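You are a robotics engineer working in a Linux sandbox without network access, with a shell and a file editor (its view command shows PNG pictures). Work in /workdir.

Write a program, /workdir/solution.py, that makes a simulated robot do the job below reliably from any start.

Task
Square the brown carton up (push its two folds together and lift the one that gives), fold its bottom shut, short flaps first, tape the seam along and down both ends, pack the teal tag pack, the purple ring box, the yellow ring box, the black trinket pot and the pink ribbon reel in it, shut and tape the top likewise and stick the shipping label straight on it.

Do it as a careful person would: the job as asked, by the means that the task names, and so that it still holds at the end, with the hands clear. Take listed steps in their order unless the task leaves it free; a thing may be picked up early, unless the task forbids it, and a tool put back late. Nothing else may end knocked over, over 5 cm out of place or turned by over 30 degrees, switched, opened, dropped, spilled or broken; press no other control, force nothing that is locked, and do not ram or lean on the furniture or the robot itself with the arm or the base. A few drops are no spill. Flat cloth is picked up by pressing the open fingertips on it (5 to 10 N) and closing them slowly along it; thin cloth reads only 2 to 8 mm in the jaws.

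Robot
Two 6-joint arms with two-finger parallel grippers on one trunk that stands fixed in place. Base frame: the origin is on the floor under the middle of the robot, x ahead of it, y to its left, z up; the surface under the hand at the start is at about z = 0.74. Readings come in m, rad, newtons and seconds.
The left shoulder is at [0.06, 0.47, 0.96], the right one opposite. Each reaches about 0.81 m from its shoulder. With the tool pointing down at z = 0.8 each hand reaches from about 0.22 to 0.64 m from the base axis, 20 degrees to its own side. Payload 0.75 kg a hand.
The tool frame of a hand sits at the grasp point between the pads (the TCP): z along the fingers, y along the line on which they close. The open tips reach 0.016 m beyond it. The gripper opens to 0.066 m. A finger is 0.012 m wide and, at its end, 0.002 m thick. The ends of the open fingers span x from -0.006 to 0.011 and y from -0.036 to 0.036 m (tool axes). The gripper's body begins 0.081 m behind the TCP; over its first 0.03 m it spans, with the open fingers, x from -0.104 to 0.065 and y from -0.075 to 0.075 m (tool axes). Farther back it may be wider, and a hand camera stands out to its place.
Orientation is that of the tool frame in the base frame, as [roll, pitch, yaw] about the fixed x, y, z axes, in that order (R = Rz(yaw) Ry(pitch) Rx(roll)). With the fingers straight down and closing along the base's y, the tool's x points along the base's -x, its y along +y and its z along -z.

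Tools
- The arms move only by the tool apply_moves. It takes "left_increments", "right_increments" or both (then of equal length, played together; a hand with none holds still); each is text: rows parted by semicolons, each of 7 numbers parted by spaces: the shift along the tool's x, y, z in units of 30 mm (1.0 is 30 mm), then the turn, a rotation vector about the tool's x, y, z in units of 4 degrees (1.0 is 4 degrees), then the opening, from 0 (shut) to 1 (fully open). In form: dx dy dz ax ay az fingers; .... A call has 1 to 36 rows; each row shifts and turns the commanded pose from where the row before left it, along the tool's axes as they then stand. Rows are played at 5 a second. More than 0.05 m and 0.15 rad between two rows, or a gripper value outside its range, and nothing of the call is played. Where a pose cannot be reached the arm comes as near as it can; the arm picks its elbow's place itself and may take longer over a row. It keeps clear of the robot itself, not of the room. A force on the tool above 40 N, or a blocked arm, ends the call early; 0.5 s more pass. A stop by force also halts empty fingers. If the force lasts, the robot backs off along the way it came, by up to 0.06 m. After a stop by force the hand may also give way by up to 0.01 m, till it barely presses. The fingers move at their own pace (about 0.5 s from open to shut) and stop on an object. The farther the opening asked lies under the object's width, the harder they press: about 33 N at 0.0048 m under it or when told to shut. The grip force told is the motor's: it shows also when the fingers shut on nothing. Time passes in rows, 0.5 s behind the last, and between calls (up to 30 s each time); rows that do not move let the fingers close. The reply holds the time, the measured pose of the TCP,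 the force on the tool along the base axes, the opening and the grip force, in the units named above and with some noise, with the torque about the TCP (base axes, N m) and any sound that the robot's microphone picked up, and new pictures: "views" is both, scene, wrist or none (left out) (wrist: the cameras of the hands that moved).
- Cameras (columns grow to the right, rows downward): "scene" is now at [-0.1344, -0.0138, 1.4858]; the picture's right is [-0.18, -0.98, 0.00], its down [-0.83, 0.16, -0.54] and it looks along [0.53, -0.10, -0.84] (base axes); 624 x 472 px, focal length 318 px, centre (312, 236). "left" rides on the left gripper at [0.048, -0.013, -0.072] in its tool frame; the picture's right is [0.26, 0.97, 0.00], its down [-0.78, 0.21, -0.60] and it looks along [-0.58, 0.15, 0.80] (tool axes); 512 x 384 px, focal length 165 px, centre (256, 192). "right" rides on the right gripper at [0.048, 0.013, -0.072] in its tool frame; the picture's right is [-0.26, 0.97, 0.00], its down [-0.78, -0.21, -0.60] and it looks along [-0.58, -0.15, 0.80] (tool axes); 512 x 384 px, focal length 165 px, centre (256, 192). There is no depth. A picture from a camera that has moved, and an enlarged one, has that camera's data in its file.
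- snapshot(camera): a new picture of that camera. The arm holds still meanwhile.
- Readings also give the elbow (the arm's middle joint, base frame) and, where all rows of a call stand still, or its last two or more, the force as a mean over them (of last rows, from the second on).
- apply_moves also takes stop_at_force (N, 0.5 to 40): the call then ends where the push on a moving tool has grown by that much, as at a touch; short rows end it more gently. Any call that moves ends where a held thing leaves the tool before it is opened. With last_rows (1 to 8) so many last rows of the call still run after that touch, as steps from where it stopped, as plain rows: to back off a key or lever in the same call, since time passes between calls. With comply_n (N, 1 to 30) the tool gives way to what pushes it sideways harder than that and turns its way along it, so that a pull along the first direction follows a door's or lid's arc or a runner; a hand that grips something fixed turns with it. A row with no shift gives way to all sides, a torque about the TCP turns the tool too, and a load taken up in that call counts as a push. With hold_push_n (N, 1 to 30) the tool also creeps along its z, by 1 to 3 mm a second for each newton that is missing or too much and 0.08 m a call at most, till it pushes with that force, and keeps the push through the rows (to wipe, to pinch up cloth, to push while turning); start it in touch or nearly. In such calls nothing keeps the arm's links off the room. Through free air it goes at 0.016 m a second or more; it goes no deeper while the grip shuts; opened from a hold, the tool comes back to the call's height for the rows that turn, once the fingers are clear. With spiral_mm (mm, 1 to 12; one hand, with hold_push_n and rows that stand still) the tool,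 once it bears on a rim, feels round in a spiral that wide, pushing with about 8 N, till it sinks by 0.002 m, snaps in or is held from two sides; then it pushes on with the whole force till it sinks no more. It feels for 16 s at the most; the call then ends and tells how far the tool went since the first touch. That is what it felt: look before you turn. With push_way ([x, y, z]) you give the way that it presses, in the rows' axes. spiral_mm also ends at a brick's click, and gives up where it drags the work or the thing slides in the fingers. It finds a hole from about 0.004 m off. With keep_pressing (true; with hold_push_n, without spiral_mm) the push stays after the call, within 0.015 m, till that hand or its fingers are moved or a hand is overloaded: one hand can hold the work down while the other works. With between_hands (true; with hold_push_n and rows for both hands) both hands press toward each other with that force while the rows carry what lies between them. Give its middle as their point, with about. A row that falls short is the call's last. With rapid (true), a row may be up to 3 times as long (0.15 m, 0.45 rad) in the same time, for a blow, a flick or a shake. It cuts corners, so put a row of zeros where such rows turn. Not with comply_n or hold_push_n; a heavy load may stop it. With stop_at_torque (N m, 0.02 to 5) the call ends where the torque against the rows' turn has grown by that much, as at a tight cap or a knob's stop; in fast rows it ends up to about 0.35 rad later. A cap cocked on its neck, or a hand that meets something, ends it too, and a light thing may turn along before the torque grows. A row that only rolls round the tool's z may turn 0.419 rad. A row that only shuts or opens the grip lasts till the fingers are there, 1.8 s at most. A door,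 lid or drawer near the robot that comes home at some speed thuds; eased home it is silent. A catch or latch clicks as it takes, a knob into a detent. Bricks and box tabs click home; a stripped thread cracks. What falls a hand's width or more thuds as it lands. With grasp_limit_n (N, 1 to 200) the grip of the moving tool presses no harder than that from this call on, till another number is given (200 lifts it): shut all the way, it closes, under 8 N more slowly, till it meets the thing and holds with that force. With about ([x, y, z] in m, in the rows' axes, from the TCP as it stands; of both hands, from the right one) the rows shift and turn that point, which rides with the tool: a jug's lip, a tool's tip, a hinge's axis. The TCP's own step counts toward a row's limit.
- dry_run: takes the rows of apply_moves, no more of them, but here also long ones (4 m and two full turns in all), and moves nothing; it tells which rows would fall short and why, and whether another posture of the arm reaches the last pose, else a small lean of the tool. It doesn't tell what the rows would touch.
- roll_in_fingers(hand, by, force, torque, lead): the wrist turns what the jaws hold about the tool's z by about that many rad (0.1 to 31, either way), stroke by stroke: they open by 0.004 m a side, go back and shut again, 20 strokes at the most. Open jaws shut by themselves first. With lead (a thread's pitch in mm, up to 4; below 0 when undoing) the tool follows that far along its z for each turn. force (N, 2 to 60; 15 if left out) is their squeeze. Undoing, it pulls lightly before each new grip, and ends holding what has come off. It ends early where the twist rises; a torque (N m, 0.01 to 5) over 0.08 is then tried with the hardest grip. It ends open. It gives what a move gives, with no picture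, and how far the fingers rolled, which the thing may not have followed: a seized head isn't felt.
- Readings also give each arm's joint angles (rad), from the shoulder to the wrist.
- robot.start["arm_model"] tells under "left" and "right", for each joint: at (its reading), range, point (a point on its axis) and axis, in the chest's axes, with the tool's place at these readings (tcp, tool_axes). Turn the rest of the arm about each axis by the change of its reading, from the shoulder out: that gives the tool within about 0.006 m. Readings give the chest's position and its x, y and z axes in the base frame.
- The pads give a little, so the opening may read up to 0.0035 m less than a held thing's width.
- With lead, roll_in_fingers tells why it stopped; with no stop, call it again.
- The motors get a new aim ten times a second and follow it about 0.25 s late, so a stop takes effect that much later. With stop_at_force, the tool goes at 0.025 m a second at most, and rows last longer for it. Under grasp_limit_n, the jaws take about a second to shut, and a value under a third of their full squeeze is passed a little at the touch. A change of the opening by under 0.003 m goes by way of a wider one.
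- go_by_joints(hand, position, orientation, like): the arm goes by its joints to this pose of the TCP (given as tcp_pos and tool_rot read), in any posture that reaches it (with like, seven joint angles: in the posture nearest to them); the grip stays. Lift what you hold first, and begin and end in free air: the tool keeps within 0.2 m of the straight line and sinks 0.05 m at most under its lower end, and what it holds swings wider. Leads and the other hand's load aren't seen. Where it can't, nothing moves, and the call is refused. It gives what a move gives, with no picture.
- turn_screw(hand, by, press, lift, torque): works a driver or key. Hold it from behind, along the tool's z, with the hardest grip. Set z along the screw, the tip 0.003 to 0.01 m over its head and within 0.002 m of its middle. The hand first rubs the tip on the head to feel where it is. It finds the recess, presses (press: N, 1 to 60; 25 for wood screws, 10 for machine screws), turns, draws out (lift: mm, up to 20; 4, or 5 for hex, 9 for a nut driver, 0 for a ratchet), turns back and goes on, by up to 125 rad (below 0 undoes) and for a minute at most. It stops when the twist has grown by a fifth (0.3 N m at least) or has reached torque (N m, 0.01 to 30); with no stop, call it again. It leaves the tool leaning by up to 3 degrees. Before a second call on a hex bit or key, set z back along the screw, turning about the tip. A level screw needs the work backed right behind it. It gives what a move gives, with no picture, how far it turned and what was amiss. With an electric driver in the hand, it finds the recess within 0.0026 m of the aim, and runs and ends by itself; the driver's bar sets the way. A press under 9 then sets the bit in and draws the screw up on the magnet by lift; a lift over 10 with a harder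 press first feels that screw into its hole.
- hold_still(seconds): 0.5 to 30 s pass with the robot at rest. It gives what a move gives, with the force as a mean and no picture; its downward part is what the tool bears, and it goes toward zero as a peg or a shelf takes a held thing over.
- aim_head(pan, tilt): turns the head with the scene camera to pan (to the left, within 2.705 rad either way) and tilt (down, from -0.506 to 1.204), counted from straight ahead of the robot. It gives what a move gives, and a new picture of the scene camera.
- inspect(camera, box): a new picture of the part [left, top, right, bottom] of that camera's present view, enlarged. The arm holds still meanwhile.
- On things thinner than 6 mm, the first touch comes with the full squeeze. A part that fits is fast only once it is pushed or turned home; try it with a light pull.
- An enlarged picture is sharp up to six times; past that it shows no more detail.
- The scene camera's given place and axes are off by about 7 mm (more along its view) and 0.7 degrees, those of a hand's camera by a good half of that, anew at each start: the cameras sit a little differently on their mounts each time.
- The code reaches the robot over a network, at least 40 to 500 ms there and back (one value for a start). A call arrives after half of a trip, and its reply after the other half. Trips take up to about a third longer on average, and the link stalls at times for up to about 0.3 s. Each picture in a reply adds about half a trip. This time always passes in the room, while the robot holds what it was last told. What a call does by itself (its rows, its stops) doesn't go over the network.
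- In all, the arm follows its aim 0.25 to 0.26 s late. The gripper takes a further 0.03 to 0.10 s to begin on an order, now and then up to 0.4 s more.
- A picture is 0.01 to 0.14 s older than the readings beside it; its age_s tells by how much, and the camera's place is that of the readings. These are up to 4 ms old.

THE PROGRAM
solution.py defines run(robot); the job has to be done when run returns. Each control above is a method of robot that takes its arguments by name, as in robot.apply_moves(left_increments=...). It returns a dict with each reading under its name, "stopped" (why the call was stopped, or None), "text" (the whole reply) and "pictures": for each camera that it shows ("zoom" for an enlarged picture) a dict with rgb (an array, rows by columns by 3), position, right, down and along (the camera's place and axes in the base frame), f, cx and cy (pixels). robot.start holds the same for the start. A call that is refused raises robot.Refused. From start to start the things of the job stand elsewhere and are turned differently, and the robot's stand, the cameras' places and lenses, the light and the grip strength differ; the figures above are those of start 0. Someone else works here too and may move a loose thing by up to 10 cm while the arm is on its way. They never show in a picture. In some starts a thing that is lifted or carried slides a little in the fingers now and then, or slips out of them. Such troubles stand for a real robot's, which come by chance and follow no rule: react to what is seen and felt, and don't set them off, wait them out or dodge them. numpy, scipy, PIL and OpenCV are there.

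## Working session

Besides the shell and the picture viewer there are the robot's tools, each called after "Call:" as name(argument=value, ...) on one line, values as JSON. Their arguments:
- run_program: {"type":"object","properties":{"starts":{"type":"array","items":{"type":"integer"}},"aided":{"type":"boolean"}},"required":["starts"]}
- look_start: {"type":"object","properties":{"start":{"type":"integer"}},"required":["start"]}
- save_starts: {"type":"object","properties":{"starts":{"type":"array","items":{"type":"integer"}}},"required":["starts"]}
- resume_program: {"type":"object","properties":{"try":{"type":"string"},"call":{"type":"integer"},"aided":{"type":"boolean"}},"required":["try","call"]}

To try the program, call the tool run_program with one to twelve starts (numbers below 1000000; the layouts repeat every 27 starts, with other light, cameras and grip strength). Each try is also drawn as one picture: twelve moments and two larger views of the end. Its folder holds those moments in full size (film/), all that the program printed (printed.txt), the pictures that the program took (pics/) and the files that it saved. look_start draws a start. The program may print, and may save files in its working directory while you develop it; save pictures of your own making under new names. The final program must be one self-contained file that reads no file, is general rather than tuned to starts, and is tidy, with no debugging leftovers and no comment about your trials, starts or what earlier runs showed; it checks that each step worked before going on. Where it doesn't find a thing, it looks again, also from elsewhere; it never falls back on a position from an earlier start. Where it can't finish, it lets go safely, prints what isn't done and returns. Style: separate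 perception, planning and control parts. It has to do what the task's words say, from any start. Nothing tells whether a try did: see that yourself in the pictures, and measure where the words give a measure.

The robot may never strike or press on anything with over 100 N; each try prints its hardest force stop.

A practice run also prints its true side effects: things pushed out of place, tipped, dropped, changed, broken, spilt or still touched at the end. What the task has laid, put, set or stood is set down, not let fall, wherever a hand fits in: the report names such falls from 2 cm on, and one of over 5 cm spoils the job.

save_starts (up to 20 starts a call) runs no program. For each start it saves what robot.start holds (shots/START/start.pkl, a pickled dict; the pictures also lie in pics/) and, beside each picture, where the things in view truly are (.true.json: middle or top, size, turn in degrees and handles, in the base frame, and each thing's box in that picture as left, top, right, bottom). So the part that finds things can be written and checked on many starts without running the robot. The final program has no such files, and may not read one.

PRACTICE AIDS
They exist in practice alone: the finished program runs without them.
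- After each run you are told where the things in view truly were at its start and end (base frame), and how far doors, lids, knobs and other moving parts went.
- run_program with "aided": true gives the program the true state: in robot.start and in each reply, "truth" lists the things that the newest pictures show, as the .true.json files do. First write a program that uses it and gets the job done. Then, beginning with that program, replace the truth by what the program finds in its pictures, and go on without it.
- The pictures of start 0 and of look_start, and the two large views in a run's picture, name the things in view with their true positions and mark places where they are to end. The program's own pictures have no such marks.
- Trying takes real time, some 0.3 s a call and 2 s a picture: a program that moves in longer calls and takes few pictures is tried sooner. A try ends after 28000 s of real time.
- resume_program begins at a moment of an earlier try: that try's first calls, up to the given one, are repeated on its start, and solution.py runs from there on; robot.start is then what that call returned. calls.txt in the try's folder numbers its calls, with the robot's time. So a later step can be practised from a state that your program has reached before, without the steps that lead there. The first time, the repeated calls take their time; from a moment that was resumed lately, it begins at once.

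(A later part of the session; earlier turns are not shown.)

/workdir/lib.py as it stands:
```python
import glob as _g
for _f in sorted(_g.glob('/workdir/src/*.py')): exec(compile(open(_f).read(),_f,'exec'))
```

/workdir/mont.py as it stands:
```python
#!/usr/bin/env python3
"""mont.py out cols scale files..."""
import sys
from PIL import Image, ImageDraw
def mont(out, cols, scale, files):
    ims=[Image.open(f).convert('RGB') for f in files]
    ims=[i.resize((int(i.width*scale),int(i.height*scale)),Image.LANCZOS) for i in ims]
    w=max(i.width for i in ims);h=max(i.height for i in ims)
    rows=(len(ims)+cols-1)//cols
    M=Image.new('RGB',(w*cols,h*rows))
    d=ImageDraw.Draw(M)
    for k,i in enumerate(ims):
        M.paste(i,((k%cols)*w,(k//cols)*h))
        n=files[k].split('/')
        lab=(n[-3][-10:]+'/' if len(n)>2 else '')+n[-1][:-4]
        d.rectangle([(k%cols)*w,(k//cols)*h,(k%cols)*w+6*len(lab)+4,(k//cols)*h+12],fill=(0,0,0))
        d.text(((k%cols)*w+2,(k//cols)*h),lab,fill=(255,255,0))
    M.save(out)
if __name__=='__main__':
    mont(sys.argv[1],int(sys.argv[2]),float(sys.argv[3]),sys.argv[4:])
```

```bash
cd /workdir && for f in e22 e23 e26 e27 e28 e33 e35 e36 e34 e37 e39 e40 e41; do echo "=== $f"; cat exp/$f.py; done; ls exp
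```

```text
=== e22
def run(robot):
    d,eyes,st=begin(robot)
    C=trueflat(); G=Pose([0.445,-0.06,TABLE],np.column_stack([-Y,X,Z]))
    d.left.opening=d.right.opening=0
    def both(F,h): return {'left':lowtip(F.at(-0.06,0,h),axes(28,-60,-90)),'right':lowtip(F.at(0.11,0,h+0.004),axes(15,60,0))}
    up=both(C,0.2); lo=both(C,0.05)
    d.glide({h:[up[h],lo[h]] for h in HANDS}); d.go(both(C,0.02),speed=0.08)
    P={h:-9*Z for h in HANDS}
    d.move(both(C,0.008),speed=0.05); d.move(both(C,0.008),push=P); show(d,'press')
    d.move(both(G,0.008),push=P,speed=0.05,rest=1); show(d,'dragged')
    d.go(both(G,0.06)); show(d,'up')
    C=trueflat(); u,v=C.R[:,0],C.R[:,1]
    checkpoint(d,eyes,'drag',C=C)
    U=0.015; f,c=axes(45,12,0,v)
    def L(uu,vv,h): return lowtip(C.at(uu,vv,h),axes(42,-72,-90,v),0.04)
    def R(uu,vv,h): return tip(C.at(uu,vv,h),f,c,y=-0.033)
    def where(): return C.local(d.right.pose.at(0.0025,-0.033,0.016))
    d.left.opening=0.04; d.right.opening=0.066
    print(chk('left',[L(0,0.015,0.01)]),chk('right',[R(U,-0.13,0.01)]))
    d.glide({'left':[L(-0.03,0.015,0.12),L(-0.01,0.015,0.05)],'right':[R(0.1,-0.135,0.12),R(U,-0.135,0.06)]})
    d.go({'right':R(U,-0.135,0.02),'left':L(-0.01,0.015,0.025)},speed=0.08)
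    h=0.006
    d.go({'right':R(U,-0.135,h)},speed=0.04); print(where())
    d.move({'left':L(-0.01,0.015,0.009)},speed=0.05); d.move({'left':L(-0.01,0.015,0.009)},push={'left':-14*Z}); show(d,'pin',['left'])
    d.move({'right':R(U,-0.116,h)},speed=0.04); show(d,'in',['right']); print(where())
    def arc(th,r=0.07): return R(U,-0.045-r*math.cos(rad(th)),h+r*math.sin(rad(th)))
    def step(tag,P,**k):
        d.move({'right':P},speed=0.05,**k); print(tag,A('left bottom flap'),where(),d.right.force,(T('brown carton') or {}).get('centre'))
    step('up',[arc(10),arc(20),arc(30),arc(40)])
    step('down',[arc(25),arc(8)])
    step('deep',arc(8,0.06))
    step('up',[arc(25,0.06),arc(45,0.06),arc(60,0.06)])
    step('down',[arc(45,0.06),arc(25,0.065),arc(10,0.1)])
    d.go({'right':R(0.1,-0.14,0.1),'left':L(-0.03,0.015,0.1)}); show(d,'free')
    checkpoint(d,eyes,'bent',C=trueflat())
=== e23
def run(robot):
    d,eyes,st=begin(robot)
    C=trueflat(); u,v=C.R[:,0],C.R[:,1]
    def L(uu,vv,h): return lowtip(C.at(uu,vv,h),axes(40,-30,-90,v))
    def R(uu,h,tau=32,vv=-0.04): return tip(C.at(uu,vv,h),*axes(tau,90,0,v),y=-0.033)
    def where(): return C.local(d.right.pose.at(0.0025,-0.033,0.016))
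    d.left.opening=0; d.right.opening=0.066
    print(chk('left',[L(-0.04,-0.11,0.004)]),chk('right',[R(0.27,0.003),R(0.11,0.14,55)]))
    d.glide({'left':[L(-0.04,-0.135,0.12),L(-0.04,-0.135,0.05)],'right':[R(0.27,0.12),R(0.272,0.05)]})
    d.go({'left':L(-0.04,-0.135,0.015),'right':R(0.272,0.015)},speed=0.06)
    d.go({'left':L(-0.04,-0.128,0.007),'right':R(0.272,0.003)},speed=0.04); print(where())
    d.move({'left':[L(-0.04,-0.11,0.007),L(-0.04,-0.11,0.003)]},speed=0.04); d.move({'left':L(-0.04,-0.11,0.003)},push={'left':-16*Z}); show(d,'pin',['left'])
    d.move({'right':R(0.255,0.003)},speed=0.04); show(d,'in',['right']); print(where())
    checkpoint(d,eyes,'inC',C=C)
    def arc(t,r=0.145): return R(0.11+r*math.cos(rad(t)),0.003+r*math.sin(rad(t)),min(55,32+t/2))
    def step(tag,P,**k):
        d.move({'right':P},speed=0.05,**k); print(tag,A('left wall'),A('left bottom flap'),A('front bottom flap'),where(),d.right.force,[(T('brown carton') or {}).get(k) for k in ('centre','yaw','tilt')])
    for t in (5,10,20,30): step(t,arc(t))
    step('back',[arc(20),arc(10),arc(3)])
    step('deep',arc(3,0.135))
    for t in (20,35,50): step(t,arc(t,0.135))
    eyes.zoom(C.at(0.05,-0.05,0.05),0.22); show(d,'look')
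    checkpoint(d,eyes,'up',C=C)
    step('back',[arc(35,0.135),arc(20,0.135),arc(8,0.135)])
=== e26
def run(robot):
    d,eyes,st=begin(robot)
    C=trueflat(); u,v=C.R[:,0],C.R[:,1]
    def L(uu,vv,h): return lowtip(C.at(uu,vv,h),axes(40,-30,-90,v))
    def R(uu,h,tau=32,vv=-0.04): return tip(C.at(uu,vv,h),*axes(tau,90,0,v),y=-0.033)
    def arc(t,r=0.145): return R(0.11+r*math.cos(rad(t)),0.003+r*math.sin(rad(t)),min(55,32+t/2))
    d.move({'right':[arc(35,0.135),arc(20,0.135),arc(8,0.14),R(0.28,0.03,35)]},speed=0.06)
    d.go({'left':[L(-0.04,-0.14,0.015),L(-0.04,-0.14,0.06)],'right':R(0.28,0.08,10)})
    C=trueflat(); u,v=C.R[:,0],C.R[:,1]; t0=A('wall'); print(t0)
    def S(uu,h): return lowtip(C.at(uu,0,h),axes(35,-90,-90,v),0.066)
    def K(t,back=0,below=0.018):
        c=C.at(0.11+0.15*math.cos(rad(t))+0.003+back,0,0.005+0.15*math.sin(rad(t)))
        Rm=tool_axes(*axes(max(0,10-t/6),90,90,v)); return Pose(c-Rm@vec(0.009+0.3*below,0,0.016-below),Rm)
    d.left.opening=0.066
    d.glide({'left':[S(-0.125,0.12),S(-0.125,0.05)],'right':[K(t0,0.015).shifted(0.05*Z)]})
    d.go({'left':S(-0.122,0.003),'right':K(t0,0.012)},speed=0.05)
    def step(ts,f=0):
        d.move({'left':S(-0.112,0.002),'right':[K(t) for t in ts]},speed=0.06,push={'left':f*u,'right':-f*u}); print(ts,A('wall'))
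    step([t0],3); step([t0+5,30,45],5); step([60,75,84],2); step([75,60,45,30],0)
    d.go({'left':[S(-0.125,0.01),S(-0.13,0.15)],'right':[K(30,0.02),K(30,0.02).shifted(0.08*Z)]})
    C=trueflat(); t0=A('wall'); print(t0,C)
    checkpoint(d,eyes,'sq')
    S0=lying(C,t0); r=0.046
    P0=Pose((S0@held(t0,-1,0,r,0)).p+0.002*Z,(S0@held(t0,-1,28,r,0)).R)
    pre=P0.shifted(-0.05*C.R[:,1]+0.004*Z); hi=pre.shifted(0.07*Z)
    def post(P): return max(ARMS['right'].postures(P),key=lambda q:q[4])
    print(np.degrees([post(hi),post(pre),post(P0)]).round())
    d.right.opening=0.05
    d.glide({'right':post(hi),'left':PARKED*MIRROR['left']}); show(d,'hi',['right'])
    d.go({'right':pre}); show(d,'pre',['right'])
    d.go({'right':P0},speed=0.05); show(d,'P0',['right'])
    far=C.at(0,0.12,0)
    def tilted(a): return Pose(P0.turned(C.R[:,0],-rad(a),far).p,P0.R)
    d.move({'right':[(tilted(4),0.03),(tilted(9),0.016),(tilted(14),0.007),(tilted(16),0)]},speed=0.08,rest=2); show(d,'grip',['right'])
    checkpoint(d,eyes,'pinch',C=C,t0=t0)
    cen=vec(0.41,-0.095,0); c0=S0.at(0,0,.12)
    for tilt,yaw,k in ((30,-20,.2),(45,-45,.4),(60,-65,.6),(75,-80,.8),(90,-90,1)):
        S=raised(C,t0,tilt,yaw,c0+(cen-c0)*k+vec(0,-0.03,0)*math.sin(math.pi*k)).shifted(0.008*Z)
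        d.move({'right':S@held(t0,-1,3,r,0)},speed=0.1); show(d,'t%d'%tilt,['right']); print(T('brown carton'))
    S=Pose(vec(*cen[:2],TABLE))
    d.move({'right':S@held(t0,-1,3,r,0)},speed=0.05); show(d,'down',['right']); print(T('brown carton'))
    checkpoint(d,eyes,'stand',C=C,t0=t0)
=== e27
def run(robot):
    d,eyes,st=begin(robot)
    C=trueflat(); t0=A('wall')
    S0=lying(C,t0); r=0.046
    P0=Pose((S0@held(t0,-1,0,r,0)).p+0.002*Z,(S0@held(t0,-1,33,r,0)).R)
    pre=P0.shifted(-0.037*C.R[:,1]+0.004*Z); hi=pre.shifted(0.07*Z)
    def post(P): return max(ARMS['right'].postures(P),key=lambda q:q[4])
    print(np.degrees([post(hi),post(pre),post(P0)]).round())
    d.right.opening=0.05
    d.glide({'right':post(hi),'left':PARKED*MIRROR['left']}); show(d,'hi',['right'])
    d.go({'right':pre}); show(d,'pre',['right'])
    d.go({'right':P0},speed=0.05); show(d,'P0',['right'])
    far=C.at(0,0.12,0)
    def tilted(a): return Pose(P0.turned(C.R[:,0],-rad(a),far).p,P0.R)
    d.move({'right':[(tilted(4),0.03),(tilted(9),0.016),(tilted(14),0.007),(tilted(16),0)]},speed=0.08,rest=2); show(d,'grip',['right'])
    checkpoint(d,eyes,'pinch',C=C,t0=t0)
    cen=vec(0.41,-0.095,0); c0=S0.at(0,0,.12)
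    for tilt,yaw,k in ((30,-20,.2),(45,-45,.4),(60,-65,.6),(75,-80,.8),(90,-90,1)):
        S=raised(C,t0,tilt,yaw,c0+(cen-c0)*k+vec(0,-0.03,0)*math.sin(math.pi*k)).shifted(0.008*Z)
        d.move({'right':S@held(t0,-1,3,r,0)},speed=0.1); show(d,'t%d'%tilt,['right']); print(T('brown carton'))
    S=Pose(vec(*cen[:2],TABLE))
    d.move({'right':S@held(t0,-1,3,r,0)},speed=0.05); show(d,'down',['right']); print(T('brown carton'))
    checkpoint(d,eyes,'stand',C=C,t0=t0)
=== e28
def run(robot):
    d,eyes,st=begin(robot)
    f=T('brown carton')['centre']; b=T('brown carton back wall')['centre']; t0=A('wall')
    S=Pose(vec((f[0]+b[0])/2,(f[1]+b[1])/2,TABLE+0.003)); r=0.046
    def Lp(th,sp): return S@held(th,1,sp,r,18,-0.02)
    def Rp(th,sp): return S@held(th,-1,sp,r,0)
    d.move({'right':Rp(t0,3)}); show(d,'r',['right'])
    P0=Pose(Lp(t0,4).p,Lp(t0,28).R)
    d.left.opening=0.05
    d.glide({'left':[P0.shifted(vec(-0.03,0.1,0.08)),P0.shifted(0.055*Z)]}); show(d,'hi',['left'])
    d.go({'left':P0.shifted(0.04*Z)}); d.go({'left':P0},speed=0.06); show(d,'P0')
    d.move({'left':[(Pose(Lp(t0,s).p,P0.R),o) for s,o in ((10,0.03),(17,0.015),(23,0.006),(25,0))],'right':[Rp(t0,s) for s in (10,17,23,25)]},rest=2); show(d,'grip')
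    checkpoint(d,eyes,'two',S=S,t0=t0)
    for th in (50,70,90,110,130,145,160,170):
        d.move({'left':Lp(th,25),'right':Rp(th,25)},speed=0.05); show(d,'th%d'%th)
    eyes.zoom(S.at(0,0,0.18),0.25)
    checkpoint(d,eyes,'flat',S=S)
    for th in (150,130,110,90):
        d.move({'left':Lp(th,25),'right':Rp(th,25)},speed=0.05); show(d,'th%d'%th)
    checkpoint(d,eyes,'back',S=S)
    d.move({'left':[Lp(90,10),(Lp(90,10),0.04)],'right':[Rp(90,10),(Rp(90,10),0.04)]},rest=2); show(d,'open')
    d.go({'left':Lp(90,10).shifted(vec(0,0.02,0.08)),'right':Rp(90,10).shifted(vec(0,-0.02,0.08))}); show(d,'up')
    checkpoint(d,eyes,'square',S=S)
=== e33
def run(robot):
    d,eyes,st=begin(robot)
    S=st['S']; r=0.046
    def say(tag): print(tag,angs(),d.left.force.round(),d.right.force.round(),[LAST['brown carton inside'][k] for k in ('top','yaw')])
    def Lp(th,sp): return S@held(th,1,sp,r,18,-0.02)
    def Rp(th,sp): return S@held(th,-1,sp,r,0)
    S=Pose(vec(0.365,-0.10,TABLE+0.004))
    d.move({'left':Lp(90,25),'right':Rp(90,25)},speed=0.06)
    d.move({'left':[Lp(90,a) for a in (40,55,68,70,72)],'right':[Rp(90,a) for a in (40,55,68,85,102)]},rest=12); say('splay')
    d.move({'left':[Lp(90,55),Lp(90,40),(Lp(90,40),0.04)],'right':[Rp(90,78),Rp(90,58),(Rp(90,58),0.04)]},rest=2); say('open')
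    d.go({h:P.shifted(-0.06*P.R[:,2]) for h,P in (('left',Lp(90,40)),('right',Rp(90,58)))}); say('up')
    checkpoint(d,eyes,'splayed')
    S=truebox()
    d.left.opening=d.right.opening=0
    d.glide({h:shortpose(S,h,0.035,0.11) for h in HANDS})
    d.go({h:shortpose(S,h,0.035,0.055) for h in HANDS})
    def arc(*angles,**k): d.move({h:[shortarc(S,h,a) for a in angles] for h in HANDS},speed=0.08,**k)
    arc(0,20,40,60,80,100,115,127,rest=15); say(127); arc(105,85,65,45); say('rest')
    d.go({h:shortpose(S,h,-0.01,0.10,tau=30) for h in HANDS})
    checkpoint(d,eyes,'short')
    S=truebox()
    d.left.opening=0.066
    out=longarc(S,'left',-45).shifted(0.03*S.R[:,1])
    d.glide({'left':[out.shifted(vec(0,0.02,0.09)),out],'right':post('right',brace(S,-0.10,0.05,tau=56))})
    d.go({'left':out,'right':brace(S,-0.04,0.03,tau=56)}); show(d,'over')
    checkpoint(d,eyes,'over',S=S)
    for dep,gap in ((0,0.015),(0.02,0.008),(0.035,0.002)): d.move({'right':brace(S,dep,gap,tau=56)},speed=0.05); say(dep)
    for a in ((-40,-20),(0,),(20,),(40,),(55,),(66,)):
        d.move({'left':[longarc(S,'left',b) for b in a]},speed=0.06); say(a)
    eyes.zoom(S.at(0,0,0.16),0.16)
    checkpoint(d,eyes,'held',S=S)
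    d.call('hold_still',seconds=2)
    d.move({'left':[longarc(S,'left',b) for b in (55,40)]},speed=0.06); say('eased')
    d.move({'right':brace(S,0.0,0.04,tau=56)},speed=0.06); say('R out')
    d.go({'right':brace(S,-0.09,0.12,tau=56)}); say('R out')
    eyes.zoom(S.at(0,0,0.16),0.16)
    checkpoint(d,eyes,'first',S=S)
=== e35
def run(robot):
    d,eyes,st=begin(robot)
    def say(tag): print(tag,angs(),d.left.force.round(),d.right.force.round(),round(d.right.width*1000,1),d.reading['right_grasp_force'],[LAST['brown carton inside'][k] for k in ('top','yaw')])
    S=truebox()
    d.left.opening=d.right.opening=0.066
    out=longarc(S,'left',-45).shifted(0.03*S.R[:,1])
    hi=wedge(S,66)[0].shifted(0.05*Z)
    d.glide({'left':[out.shifted(vec(0,0.02,0.09)),out],'right':[hi.shifted(0.05*Z),hi]})
    d.go({'left':out,'right':wedge(S,66)[0].shifted(0.025*Z)}); say('over')
    checkpoint(d,eyes,'over',S=S)
    d.move({'right':(wedge(S,66)[0],0.066)},speed=0.05); say(66)
    for a in (74,82,90,96): d.move({'right':wedge(S,a,wide=0.003)},speed=0.03,rest=2); say(a)
    eyes.zoom(S.at(0,0,0.16),0.13)
    checkpoint(d,eyes,'wedge',S=S)
    for a in ((-40,-20,0),(20,40),(55,),(70,),(85,)):
        d.move({'left':[longarc(S,'left',b) for b in a]},speed=0.06); say(a)
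    d.move({'left':longarc(S,'left',90)},speed=0.06,push={'left':-14*Z}); say('L down')
    eyes.zoom(S.at(0,0,0.16),0.13)
    checkpoint(d,eyes,'first',S=S)
=== e36
def run(robot):
    d,eyes,st=begin(robot)
    def say(tag): print(tag,angs(),d.left.force.round(),d.right.force.round(),round(d.right.width*1000,1),round(d.right.opening*1000,1),'tipz %.4f'%(d.right.pose.at(0,0,0.016)[2]-0.905),[LAST['brown carton inside'][k] for k in ('top','yaw')])
    S=st['S']; F={'right':-8*Z}
    def W(z): return wedge(S,90,0)[0].shifted(z*Z)
    d.move({'right':(W(-0.003),0.060)},speed=0.04); say(0)
    d.move({'right':(W(-0.005),0.060)},speed=0.04,push=F,rest=1); say(0)
    for z,w in ((-0.016,0.053),(-0.027,0.047),(-0.036,0.047)): d.move({'right':(W(z),w)},speed=0.03,rest=1,push=F); say(z)
    eyes.zoom(S.at(0,0,0.16),0.13)
    checkpoint(d,eyes,'wedge',S=S)
    if A('left bottom flap')<84: return
    for a in ((-40,-20,0),(20,40),(55,),(70,),(85,)):
        d.move({'left':[longarc(S,'left',b) for b in a]},speed=0.06); say(a)
    d.move({'left':longarc(S,'left',90)},speed=0.06,push={'left':-14*Z}); say('L down')
    eyes.zoom(S.at(0,0,0.16),0.13)
    checkpoint(d,eyes,'first',S=S)
=== e34
def run(robot):
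    d,eyes,st=begin(robot)
    S=st['S']
    def say(tag): print(tag,angs(),d.left.force.round(),d.right.force.round(),[LAST['brown carton inside'][k] for k in ('top','yaw')])
    def W(z): return wedge(S,90,0)[0].shifted(z*Z)
    d.grip('right',0.02); d.go({'right':W(0.08)}); say('R out')
    S=truebox()
    d.right.opening=0.066
    out=longarc(S,'right',-62).shifted(-0.03*S.R[:,1])
    d.glide({'right':[out.shifted(0.08*Z),out]}); d.go({'right':out}); say('R ready')
    for a in ((-60,-40,-20,0),(20,40),(60,75)):
        d.move({'right':[longarc(S,'right',b) for b in a]},speed=0.07); say(a)
    d.move({'right':longarc(S,'right',90)},speed=0.06,push={'right':-12*Z}); say('R down')
    S=truebox(); checkpoint(d,eyes,'both',S=S)
    d.go({'left':[longarc(S,'left',70),longarc(S,'left',45),longarc(S,'left',35).shifted(0.03*Z),straddle(S,-0.075,0.06)]}); say('L up')
    d.move({'left':straddle(S,-0.075,0.0)},speed=0.06); say('L on')
    d.move({'left':straddle(S,-0.075,0.0)},push={'left':-22*Z}); say('L press')
    d.go({'right':longarc(S,'right',90).shifted(vec(0,-0.05,0.06))}); say('R off')
    eyes.zoom(S.at(0,0,0.16),0.16)
    park(d,['right'])
    eyes.zoom(vec(0.53,-0.42,0.76),0.2); eyes.look('scene')
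    checkpoint(d,eyes,'shut',S=truebox())
    print(T('red tape gun'))
    G=truegun(Pose([.677,-.467,.769])); print(gs(G)); P=G@GRIP
    M=ARMS['right']; q=min(M.postures(P),key=lambda q:abs(q[3])); print(np.degrees(q))
    def stiff(p):
        w=optimize.least_squares(lambda a:M.tool(np.r_[a,q[3:]]).p-p,q[:3]).x; return np.r_[w,q[3:]]
    d.glide({'right':[stiff(P.p+vec(-0.02,0,0.12)),stiff(P.p+vec(-0.01,0,0.04))]}); show(d,'pre',['right']); print(np.degrees(d.right.joints))
    d.glide({'right':q},speed=0.06); show(d,'at',['right']); print(np.degrees(d.right.joints))
    d.grip('right',0); show(d,'grip',['right'])
    hold=d.right.pose.inv()@truegun(G); print(GRIP.inv(),hold)
    d.glide({'right':[stiff(P.p+0.05*Z),stiff(P.p+0.15*Z)]},speed=0.08); show(d,'lift',['right'])
    hold=d.right.pose.inv()@truegun(d.right.pose@hold); print(hold)
    checkpoint(d,eyes,'gun',S=truebox(),G=G,hold=hold)
=== e37
def run(robot):
    d,eyes,st=begin(robot)
    S=st['S']; G=Pose([.6725,-.4727,.769],turn(Z,rad(-2))); P=G@GRIP
    M=ARMS['right']; q=min(M.postures(P),key=lambda q:abs(q[3])); print(np.degrees(q))
    def stiff(p):
        w=optimize.least_squares(lambda a:M.tool(np.r_[a,q[3:]]).p-p,q[:3]).x; return np.r_[w,q[3:]]
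    d.glide({'right':[stiff(P.p+vec(-0.02,0,0.12)),stiff(P.p+vec(-0.01,0,0.04))]}); show(d,'pre',['right']); print(np.degrees(d.right.joints))
    d.glide({'right':q},speed=0.06); show(d,'at',['right']); print(np.degrees(d.right.joints))
    d.grip('right',0); show(d,'grip',['right'])
    d.glide({'right':[stiff(P.p+0.05*Z),stiff(P.p+0.15*Z)]},speed=0.08); show(d,'lift',['right'])
    eyes.zoom(P.p+vec(0.05,0,0.15),0.2); eyes.look('right')
    hold=GRIP.inv(); g=truegun(d.right.pose@hold); print(T('red tape gun'))
    if g: hold=d.right.pose.inv()@g; print(GRIP.inv(),hold)
    up=gunpose(S,0.03,0.23,285).shifted(-0.2*Y)
    d.glide({'right':up@hold.inv()}); show(d,'up',['right'])
    keep(eyes.zoom(up.at(-0.1,0.03,0),0.2),'gun_scene'); keep(eyes.look('right'),'gun_right')
    g=truegun(d.right.pose@hold)
    if g: hold=d.right.pose.inv()@g; print(hold)
    checkpoint(d,eyes,'gun',S=S,G=G,hold=hold)
=== e39
def run(robot):
    d,eyes,st=begin(robot)
    S=st['S']@Pose((-0.0035,0,0)); ex=S.R[:,0]; hold=st['hold']; c=0.165
    def say(tag):
        g=truegun(d.right.pose@hold); m=S.local((d.right.pose@hold).p)-c*Z
        print(tag,m.round(3),g and (S.local(g.p)-c*Z).round(3),'F',d.right.force.round(),round(d.right.width*1000,1),A('front bottom flap'),A('back bottom flap'),[LAST['brown carton inside'][k] for k in ('top','yaw')],[t for n,t in TRUTH.items() if 'tape' in n and 'gun' not in n],*[l[:80] for l in d.reading['text'].split('\n') if 'sound' in l or 'hear' in l])
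    def G(x,z,g): return gunpose(S,x,c+z,g).shifted(-0.006*Y)@hold.inv()
    W=5*Z
    def step(tag,P,F,speed=0.03,**k): d.move({'right':P},speed=speed,push={'right':W+F},**k); say(tag)
    step('press',G(0.1255,-0.05,272),-5*ex,rest=2)
    step('up',G(0.1255,-0.005,272),-4*ex+2*Z)
    step('up',G(0.1255,0.026,272),3*Z)
    step('in',G(0.10,0.026,272),-3*ex)
    step('down',G(0.098,0.0165,272),-2*ex-8*Z,rest=1)
    step('roll',G(0.06,0.0165,272),-3*ex-8*Z)
    step('roll',G(0.03,0.0165,272),-3*ex-8*Z)
    checkpoint(d,eyes,'ontop',S=S,hold=hold,G=st['G'])
    up=straddle(S,-0.075,0.05)
    d.go({'left':[up,up.shifted(vec(-0.03,0.12,0.02))]}); say('L off')
    eyes.zoom(S.at(0.03,0,c),0.13); eyes.look('left')
    checkpoint(d,eyes,'Loff',S=S,hold=hold,G=st['G'])
    step('roll',G(0.0,0.0165,272),-3*ex-12*Z)
    step('roll',G(-0.04,0.0165,276),-3*ex-12*Z)
    eyes.zoom(S.at(0.03,0,c),0.13); eyes.look('left')
=== e40
def run(robot):
    d,eyes,st=begin(robot)
    S=st['S'].shifted(-0.003*Y); t=Taper(d,S,st['hold']); c=0.165
    print([(x,round(deg(min(post('right',t.G(x,0.0155,g))[4] for g in range(290,330))),1)) for x in (0.06,0.04,0.02,0,-0.02,-0.04)])
    t.step(0.01,0.0155,290,-2,-8); t.step(0.005,0.0155,325,0,-7); print(np.degrees(d.right.joints)); t.step(-0.045,0.0155,320,-2,-8)
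    d.go({'left':[pin(S,0.05,0.06).shifted(0.05*Y),pin(S,0.05,0.02)]}); d.move({'left':pin(S,0.05,0)},speed=0.04,push={'left':-20*Z})
    t.step(-0.08,0.0155,314,-2,-8); t.step(-0.105,0.0155,314,-2,-8)
    eyes.zoom(S.at(-0.08,0,c),0.1)
    checkpoint(d,eyes,'edge',S=S,hold=st['hold'],G=st['G'])
    t.step(-0.122,0.012,320,0,-8); t.step(-0.127,0.0,325,5,-5); t.step(-0.125,-0.015,325,8,-2); t.step(-0.125,-0.03,325,8,-2); t.step(-0.125,-0.05,325,8,-2)
    eyes.zoom(S.at(-0.08,0,c),0.1)
    checkpoint(d,eyes,'low',S=S,hold=st['hold'],G=st['G'])
    t.step(-0.125,-0.05,310,8,0); t.step(-0.128,-0.052,290,8,0)
    t.step(-0.15,-0.06,290); t.step(-0.18,-0.02,290)
    d.move({'right':t.G(-0.17,0.03,290).shifted(-0.13*Y)},push={'right':5*Z}); t.say('away')
    eyes.zoom(S.at(-0.06,0,c-0.02),0.1)
    d.go({'left':pin(S,0.05,0.06).shifted(0.1*Y)}); show(d,'free')
    eyes.zoom(S.at(0,0,c),0.13)
=== e41
def run(robot):
    d,eyes,st=begin(robot)
    S=st['S'].shifted(-0.002*Y); t=Taper(d,S,st['hold']); c=0.165
    t.step(-0.125,0.0155,318,-2,-8); t.step(-0.135,0.008,322,-2,-5); t.step(-0.13,-0.003,325,0,0); t.step(-0.126,-0.003,325,8,0)
    t.step(-0.125,-0.015,325,8,-2); t.step(-0.125,-0.03,325,8,-2); t.step(-0.125,-0.05,325,8,-2)
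    eyes.zoom(S.at(-0.08,0,c),0.1)
    checkpoint(d,eyes,'low',S=S,hold=st['hold'],G=st['G'])
    t.step(-0.15,-0.05,325); t.step(-0.17,-0.04,325)
    d.move({'right':t.G(-0.17,-0.02,325).shifted(-0.08*Y)},push={'right':5*Z},speed=0.05); t.say('away')
    eyes.zoom(S.at(-0.1,0,c-0.02),0.12)
    d.go({'left':pin(S,0.05,0.06).shifted(0.1*Y)}); show(d,'free')
    eyes.zoom(S.at(0,0,c),0.13); eyes.look('left')
common.py
e1.py
e10.py
e11.py
e12.py
e13.py
e14.py
e15.py
e16.py
e17.py
e18.py
e19.py
e2.py
e20.py
e21.py
e22.py
e23.py
e24.py
e25.py
e26.py
e27.py
e28.py
e29.py
e3.py
e30.py
e31.py
e32.py
e33.py
e34.py
e35.py
e36.py
e37.py
e38.py
e39.py
e4.py
e40.py
e41.py
e5.py
e6.py
e7.py
e8.py
e9.py
```

```bash
cd /workdir && ls runs/058_start7 runs/058_start7/pics runs/058_start7/film; cat runs/058_start7/printed.txt | cut -c1-250
```

```text
runs/058_start7:
calls.txt
ck_low.pkl
film
film.png
pics
printed.txt
solution.py

runs/058_start7/film:
00_344s.png
01_344s.png
02_363s.png
03_363s.png
04_363s.png
05_363s.png
06_382s.png
07_382s.png
08_382s.png
09_382s.png
10_389s.png
11_389s.png

runs/058_start7/pics:
356_zoom.json
356_zoom.png
371_zoom.json
371_zoom.png
379_zoom.json
379_zoom.png
382_zoom.json
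382_zoom.png
383_left.json
383_left.png
-0.125 0.015 318 (-2 -8) [-0.127 -0.002  0.004] [-0.127 -0.003  0.003] F [-0. -1. -2.] 21.9 [0.375, -0.108, 0.901] 176.0
-0.135 0.008 322 (-2 -5) [-0.134 -0.002  0.001] [-0.133 -0.002 -0.001] F [ 1.  1. -1.] 21.9 [0.375, -0.108, 0.901] 176.0
-0.130 -0.003 325 (0 0) [-0.128  0.002 -0.003] [-0.129  0.003 -0.007] F [-0.  1. -1.] 21.9 [0.375, -0.108, 0.901] 176.0
-0.126 -0.003 325 (8 0) [-0.118 -0.001 -0.002] [-0.128 -0.004 -0.014] F [-7.  4. -3.] 22.8 [0.375, -0.108, 0.901] 176.0 heard: rip
-0.125 -0.015 325 (8 -2) [-0.116 -0.004 -0.018] [-0.129 -0.01  -0.033] F [-6.  1. -1.] 22.9 [0.375, -0.108, 0.901] 176.0 heard: rip
-0.125 -0.030 325 (8 -2) [-0.116 -0.004 -0.034] [-0.127 -0.01  -0.048] F [-6.  1. -0.] 22.9 [0.375, -0.108, 0.901] 177.0 heard: rip
-0.125 -0.050 325 (8 -2) [-0.114 -0.004 -0.052] [-0.128 -0.01  -0.067] F [-6.  1. -1.] 23.0 [0.375, -0.108, 0.901] 177.0
CHECKPOINT low call 314 t 377.9
-0.150 -0.050 325 (0 0) [-0.141  0.001 -0.048] [-0.153 -0.007 -0.064] F [ 0. -3. -4.] 23.0 [0.375, -0.108, 0.901] 177.0
-0.170 -0.040 325 (0 0) [-0.16   0.001 -0.038] [-0.172 -0.005 -0.052] F [ 1.  2. -7.] 23.0 [0.375, -0.108, 0.901] 177.0
away [-0.156 -0.077 -0.018] [-0.169 -0.084 -0.034] F [-1.  3. -5.] 23.0 [0.375, -0.108, 0.901] 177.0 heard: snap
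[free] #323 l [0.426 0.044 0.981] e[-0.  0. -1.] F[ 5. -3. -1.] w66.0 | r [ 0.078 -0.16   1.012] e[ 5.  0. -1.] F[-1.  3. -5.] w23.0 fbf=90 rbf=90 bbf=90 ftf=2 rw=88 bw=92 ([0.375, -0.108, 0.901], 177.0) 
```

```bash
cd /workdir && python3 mont.py tmp/m.png 2 1 runs/058_start7/pics/356_zoom.png runs/058_start7/pics/371_zoom.png runs/058_start7/pics/379_zoom.png runs/058_start7/pics/382_zoom.png; python3 -c "
from PIL import Image
print(Image.open('tmp/m.png').size, Image.open('runs/058_start7/film.png').size)"
```

```text
(1248, 944) (1280, 1000)
```

View /workdir/tmp/m.png

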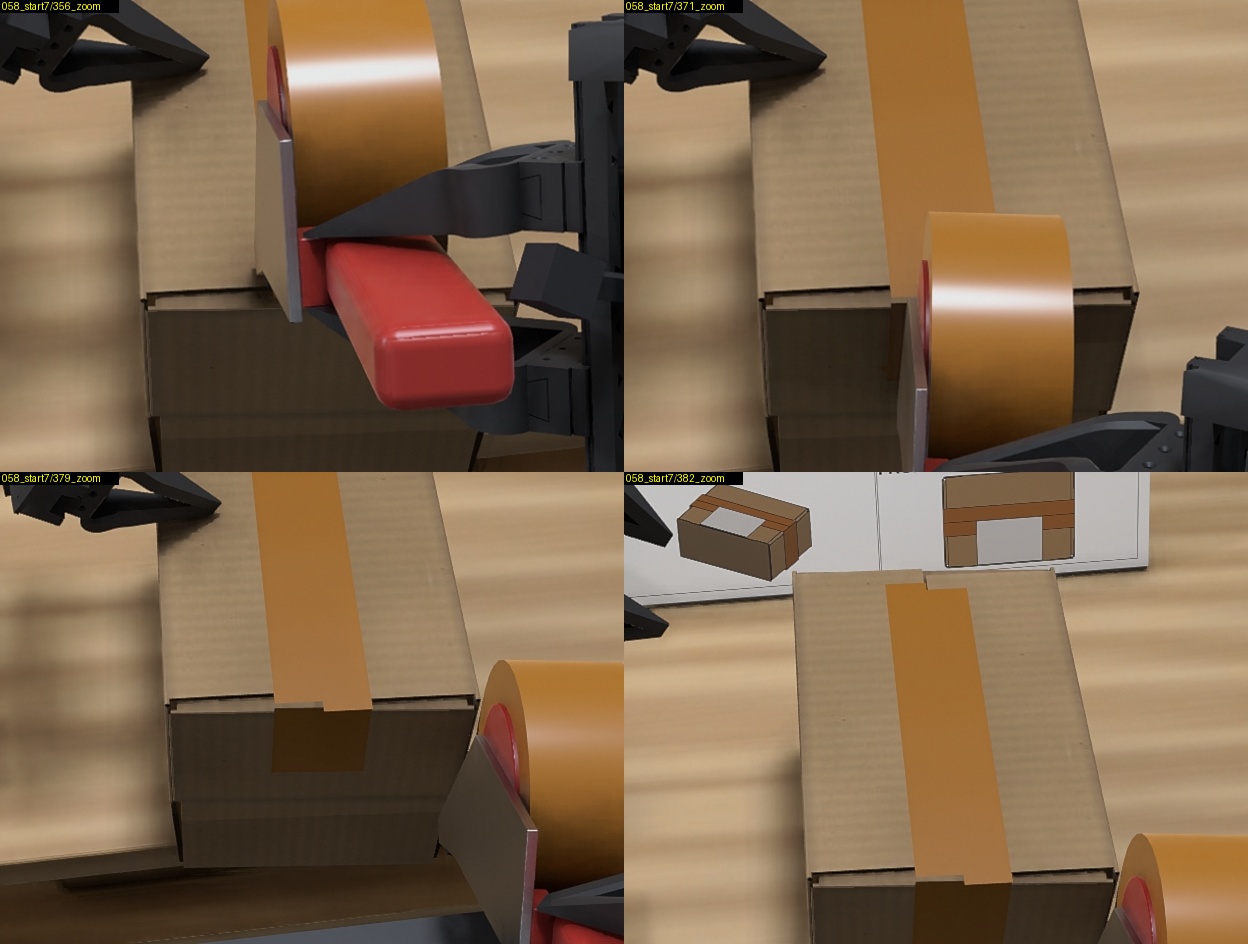

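View /workdir/runs/058_start7/film.png

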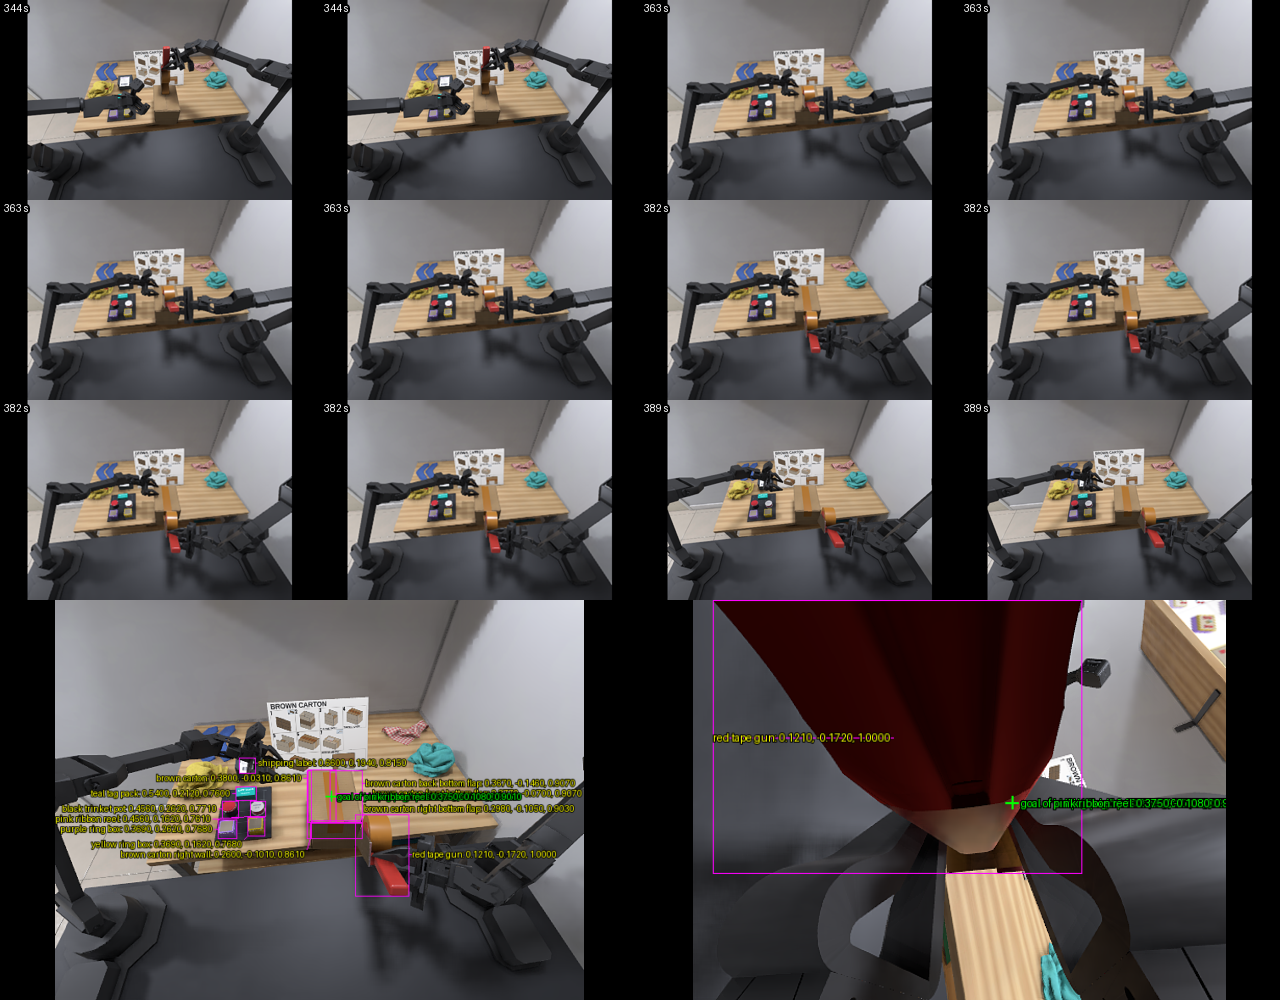

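```bash
cd /workdir; cat exp/e38.py; cut -c1-220 runs/054_start7/printed.txt; cut -c1-220 runs/055_start7/printed.txt; cat geo.py
```

```text
def run(robot):
    d,eyes,st=begin(robot)
    S=truebox() if 'brown carton inside' in LAST else st['S']; ex=S.R[:,0]
    hold=st['hold']; hold=Pose(hold.p,tool_axes(vec(-0.57,0.004,-0.822),Y)); c=0.165
    def say(tag):
        g=truegun(d.right.pose@hold); m=S.local((d.right.pose@hold).p)-c*Z
        print(tag,'model',m.round(3),'true',g and (S.local(g.p)-c*Z).round(3),'F',d.right.force.round(),d.left.force.round(),angs(),[LAST['brown carton inside'][k] for k in ('top','yaw')],[t for n,t in TRUTH.items() if 'tape' in n and 'gun' not in n],*[l[:80] for l in d.reading['text'].split('\n') if 'sound' in l or 'hear' in l])
    def G(x,z,g): return gunpose(S,x,c+z,g)@hold.inv()
    W=5*Z
    d.move({'right':[G(0.15,0.05,275).shifted(-0.1*Y),G(0.155,0.03,272),G(0.15,-0.05,272)]},push={'right':W}); say('beside')
    checkpoint(d,eyes,'beside',S=S,hold=hold,G=st['G'])
    d.move({'right':G(0.1255,-0.05,272)},speed=0.04,push={'right':W}); say('touch')
    d.move({'right':G(0.1255,-0.05,272)},speed=0.04,push={'right':W-6*ex},rest=3); say('press')
    for z in (-0.035,-0.015,0.003):
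        d.move({'right':G(0.1255,z,272)},speed=0.03,push={'right':W-6*ex}); say(z)
    for a in (30,60,90):
        n=ex*math.cos(rad(a))+Z*math.sin(rad(a))
        d.move({'right':G(0.112+0.0135*math.cos(rad(a)),0.003+0.0135*math.sin(rad(a)),274)},speed=0.03,push={'right':W-(6+a/15)*n}); say(a)
    for x in (0.09,0.06,0.03):
        d.move({'right':G(x,0.0165,275)},speed=0.04,push={'right':W-12*Z}); say(x)
    eyes.zoom(S.at(0.06,0,c),0.1)
    checkpoint(d,eyes,'ontop',S=S,hold=hold,G=st['G'])
    print(d.reading['text'])
beside model [ 0.152  0.004 -0.051] true [ 0.15   0.008 -0.051] F [ 8.  4. -4.] [-2. -0. 23.] rbf=90 rw=88 bbf=90 fbf=90 bw=92 [[0.376, -0.102, 0.901], 176.0] []
CHECKPOINT beside call 266 t 324.3
touch model [ 0.13   0.003 -0.05 ] true [ 0.129  0.006 -0.049] F [ 8.  4. -4.] [-0. -1. 23.] rbf=90 rw=88 bbf=90 fbf=90 bw=92 [[0.376, -0.102, 0.901], 176.0] []
press model [ 0.122  0.007 -0.05 ] true [ 0.12   0.01  -0.049] F [10.  2. -4.] [-1. -0. 23.] rbf=90 rw=88 bbf=90 fbf=90 bw=92 [[0.376, -0.102, 0.901], 176.0] []
-0.035 model [ 0.122  0.005 -0.035] true [ 0.12   0.007 -0.035] F [ 4. -0. -7.] [-0. -0. 23.] rbf=90 rw=88 bbf=90 fbf=90 bw=92 [[0.376, -0.102, 0.901], 176.0] []
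-0.015 model [ 0.122  0.005 -0.014] true [ 0.122  0.006 -0.015] F [ 4. -0. -7.] [-1. -1. 23.] rbf=90 rw=88 bbf=90 fbf=90 bw=92 [[0.376, -0.102, 0.901], 176.0] []
0.003 model [0.12  0.007 0.005] true [0.118 0.006 0.006] F [ 2. -0. -5.] [ 0. -0. 24.] rbf=90 rw=88 bbf=90 fbf=90 bw=92 [[0.376, -0.102, 0.901], 176.0] []
30 model [0.117 0.006 0.007] true [0.117 0.01  0.007] F [11.  4. -1.] [-0. -0. 24.] rbf=90 rw=88 bbf=90 fbf=90 bw=92 [[0.376, -0.102, 0.901], 176.0] []
60 model [0.116 0.002 0.007] true [0.116 0.006 0.007] F [10.  4.  1.] [-1. -0. 23.] rbf=90 rw=88 bbf=90 fbf=90 bw=92 [[0.376, -0.102, 0.901], 176.0] [] heard: rip
90 model [ 0.12  -0.013 -0.005] true [ 0.12  -0.011 -0.005] F [ 9.  3. -3.] [-1. -1. 23.] rbf=90 rw=88 bbf=90 fbf=90 bw=92 [[0.375, -0.102, 0.901], 176.0] []
0.09 model [ 0.111 -0.024 -0.004] true [ 0.119 -0.011 -0.006] F [12.  2. -1.] [-2.  1. 24.] rbf=90 rw=88 bbf=90 fbf=90 bw=92 [[0.375, -0.102, 0.901], 176.0] [] heard: rip
0.06 model [ 0.087 -0.026 -0.003] true [ 0.12  -0.02  -0.004] F [11.  2. -2.] [-2.  0. 24.] rbf=90 rw=87 bbf=90 fbf=90 bw=93 [[0.374, -0.102, 0.901], 176.0] []
0.03 model [ 0.065 -0.028  0.002] true [ 0.115 -0.036  0.004] F [15.  1. -2.] [-4.  0. 27.] rbf=90 rw=87 bbf=90 fbf=90 bw=93 [[0.369, -0.106, 0.903], 175.0] []
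CHECKPOINT ontop call 289 t 342.9
time: 342.9
left_tcp_pos: [0.2973, -0.0868, 0.9225]
left_tool_rot: [-3.112, 0.759, 2.344]
left_ft_force: [-3.5, 0.3, 26.6]
left_moment: [0.32, -0.52, -0.04]
left_gripper_width: 0.0659
left_grasp_force: 0.1
left_joint angles: [1.26, 0.529, 0.0, 1.459, -0.6, 0.518, 0.88]
left_elbow: [0.1235, 0.2767, 1.1869]
right_tcp_pos: [0.4469, -0.1179, 1.0924]
right_tool_rot: [2.946, -0.909, 1.592]
right_ft_force: [14.9, 1.3, -2.3]
right_moment: [0.01, -1.47, 0.13]
right_gripper_width: 0.026
right_grasp_force: 33.4
right_joint angles: [0.51, 0.154, 0.0, 1.532, 0.834, 0.925, 1.819]
right_elbow: [0.1521, -0.4186, 1.2478]
right joints allow a turn about the tool's z of: [1.222, -4.887]
chest position: [0.0, 0.0001, 0.9599]
chest axes: [[1.0, 0.0, 0.0001], [0.0, 1.0, -0.0001], [-0.0001, 0.0001, 1.0]]
head pan, tilt: [-0.122, 0.881]
press [ 0.125  0.003 -0.049] [ 0.125  0.006 -0.049] F [ 8.  2. -5.] 21.9 90.3 90.3 [[0.376, -0.102, 0.901], 176.0] []
up [ 0.125  0.001 -0.   ] [0.123 0.005 0.   ] F [ 3.  0. -6.] 21.9 90.3 90.3 [[0.376, -0.102, 0.901], 176.0] []
up [0.125 0.    0.038] [0.126 0.006 0.038] F [-7. -3. -8.] 21.9 90.3 90.3 [[0.376, -0.102, 0.901], 176.0] []
in [0.096 0.002 0.028] [0.095 0.004 0.028] F [ 7.  4. -2.] 21.9 90.3 90.3 [[0.376, -0.102, 0.901], 176.0] []
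down [ 0.093 -0.002  0.014] [ 0.093 -0.002  0.015] F [7. 2. 3.] 21.9 90.3 90.3 [[0.376, -0.101, 0.901], 176.0] [] heard: rip
roll [ 0.056 -0.005  0.015] [ 0.056 -0.002  0.015] F [6. 2. 2.] 21.9 90.3 90.3 [[0.376, -0.101, 0.901], 176.0] [] heard: rip
roll [ 0.025 -0.004  0.015] [ 0.025 -0.002  0.015] F [5. 2. 1.] 21.9 90.3 90.3 [[0.376, -0.101, 0.901], 176.0] [] heard: rip
CHECKPOINT ontop call 280 t 339.7
L off [ 0.025 -0.004  0.016] [ 0.024 -0.004  0.015] F [5. 1. 2.] 21.9 90.3 90.3 [[0.375, -0.104, 0.901], 176.0] []
CHECKPOINT Loff call 284 t 343.9
roll [-0.004 -0.006  0.015] [-0.005 -0.006  0.015] F [4. 2. 6.] 21.9 90.3 90.3 [[0.375, -0.105, 0.901], 177.0] [] heard: rip
roll [-0.042 -0.008  0.016] [-0.044 -0.005  0.015] F [4. 2. 6.] 21.9 90.3 90.3 [[0.375, -0.105, 0.901], 177.0] [] heard: rip
"""offline clearance model"""
from lib import *
def boxpts(x,y,z,n=4): return np.array([[a,b,c] for a in np.linspace(*x,n) for b in np.linspace(*y,n) for c in np.linspace(*z,n)])
def handpts(opening):
    g=opening/2; P=[]; N=[]
    for s in (-1,1):
        for t in np.linspace(0,1,8):
            z=0.016-0.068*t
            for x in (-0.006-0.023*t,0.008+0.021*t):
                for y in (0,0.002+min(0.024,0.026*t)): P.append([x,s*(g+y),z]); N.append('finger')
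        for p in boxpts((-0.029,0.029),(s*g,s*(g+0.026)),(-0.075,-0.052),2): P.append(p); N.append('finger')
    for n,b in (('rail',((-.025,.025),(-.076,.076),(-.10,-.075))),('d405',((-.12,-.07),(-.021,.021),(-.135,-.093))),('arm405',((-.07,-.02),(-.012,.012),(-.125,-.10))),('cube',((.04,.062),(-.022,.022),(-.097,-.072))),('motor',((-.04,.025),(-.025,.025),(-.135,-.10))),('wrist',((-.035,.035),(-.035,.035),(-.235,-.135)))):
        for p in boxpts(*b): P.append(p); N.append(n)
    return np.array(P),np.array(N)
def world(hand,pose,opening):
    P,N=handpts(opening); W=pose.at(P); q=ARMS[hand].solve(pose)
    if q is not None:
        el,wr,_=ARMS[hand].links(q); F=np.array([el+(wr-el)*t+o for t in np.linspace(0.3,1,8) for o in np.r_[np.eye(3),-np.eye(3)]*0.03])
        W=np.r_[W,F]; N=np.r_[N,['fore']*len(F)]
    return W,N
def boxdist(W,F,half):
    e=np.abs(F.local(W))-half; return np.linalg.norm(np.maximum(e,0),axis=1)+np.minimum(e.max(1),0)
PLATE=(Pose([-0.3,0,0.4]),vec(0.478,1,0.433))
def report(hand,pose,opening=0.0,boxes={},tag='',skip=()):
    W,N=world(hand,pose,opening); q=ARMS[hand].solve(pose); out=[]
    for n,(F,h) in dict(plate=PLATE,table=(Pose([0.6,0,0.64]),vec(0.38,1,0.1)),**boxes).items():
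        dd=boxdist(W,F,h); m=~np.isin(N,skip) if n!='plate' else np.ones(len(N),bool)
        if n=='table': m=N!='finger'
        k=np.where(m)[0][dd[m].argmin()]
        if dd[k]<0.04: out.append('%s/%s %d'%(n,N[k],dd[k]*1000))
    print(tag,hand[0],None if q is None else (np.degrees(q).round(0).astype(int).tolist(),round(float(ARMS[hand].margin(q)),2)),*out,sep=' | ')
def between(Pl,ol,Pr,orr):
    A,Na=world('left',Pl,ol); B,Nb=world('right',Pr,orr); D=np.linalg.norm(A[:,None]-B[None],axis=2); i,j=np.unravel_index(D.argmin(),D.shape); return round(D.min()*1000),str(Na[i]),str(Nb[j])
def tube(C,th,T=0.0034):
    """panels of the lying carton at wall angle th (deg): name -> (frame, half sizes), walls and flaps together"""
    t=rad(th); e=vec(math.cos(t),0,math.sin(t)); n=vec(-math.sin(t),0,math.cos(t)); A=vec(-.11,0,T); B=vec(.11,0,T); Rw=np.column_stack([e,Y,n])
    return {'left':(C@Pose(A+.075*e+T/2*n,Rw),vec(.075,.12,T/2)),'right':(C@Pose(B+.075*e-T/2*n,Rw),vec(.075,.12,T/2)),'back':(C@Pose(A+.15*e+.11*X+T/2*Z),vec(.11,.12,T/2))}
def clear(hand,pose,opening,boxes,skip=()):
    W,N=world(hand,pose,opening); m=~np.isin(N,skip); out={}
    for n,(F,h) in boxes.items():
        dd=boxdist(W[m],F,h); out[n]=(round(dd.min()*1000),str(N[m][dd.argmin()]))
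    return out
def tube2(C,th,fl=0,T=0.0034):
    """like tube, with the left bottom flap bent outward by fl deg"""
    b=tube(C,th); F,h=b['left']; H=F@Pose([0,-.045,0],turn(X,-rad(fl)))
    b['left']=(F@Pose([0,.0375,0]),vec(.075,.0825,T/2)); b['flap']=(H@Pose([0,-.0375,0]),vec(.075,.0375,T/2)); return b
def score(hand,P,opening,boxes={},need=0.008):
    q=ARMS[hand].solve(P)
    if q is None: return -9,'reach',None
    W,N=world(hand,P,opening); s={'joint':ARMS[hand].margin(q)/0.15*need,'q4':(abs(q[4])-0.2)/0.15*need,'plate':boxdist(W,*PLATE).min(),'table':W[N!='finger',2].min()-0.74}
    for n,(F,h,*x) in boxes.items(): s[n]=boxdist(W,F,h).min()+(x[0] if x else 0)
    k=min(s,key=s.get); return s[k],k,q
def axes(tau,psi,roll,base=X):
    """fingers lean tau toward heading psi; roll 0 = closing in the vertical plane (y forward-up)"""
    w=turn(Z,rad(psi))@base; f=w*math.sin(rad(tau))-Z*math.cos(rad(tau)); return f,turn(f,rad(roll))@(w*math.cos(rad(tau))+Z*math.sin(rad(tau)))
```

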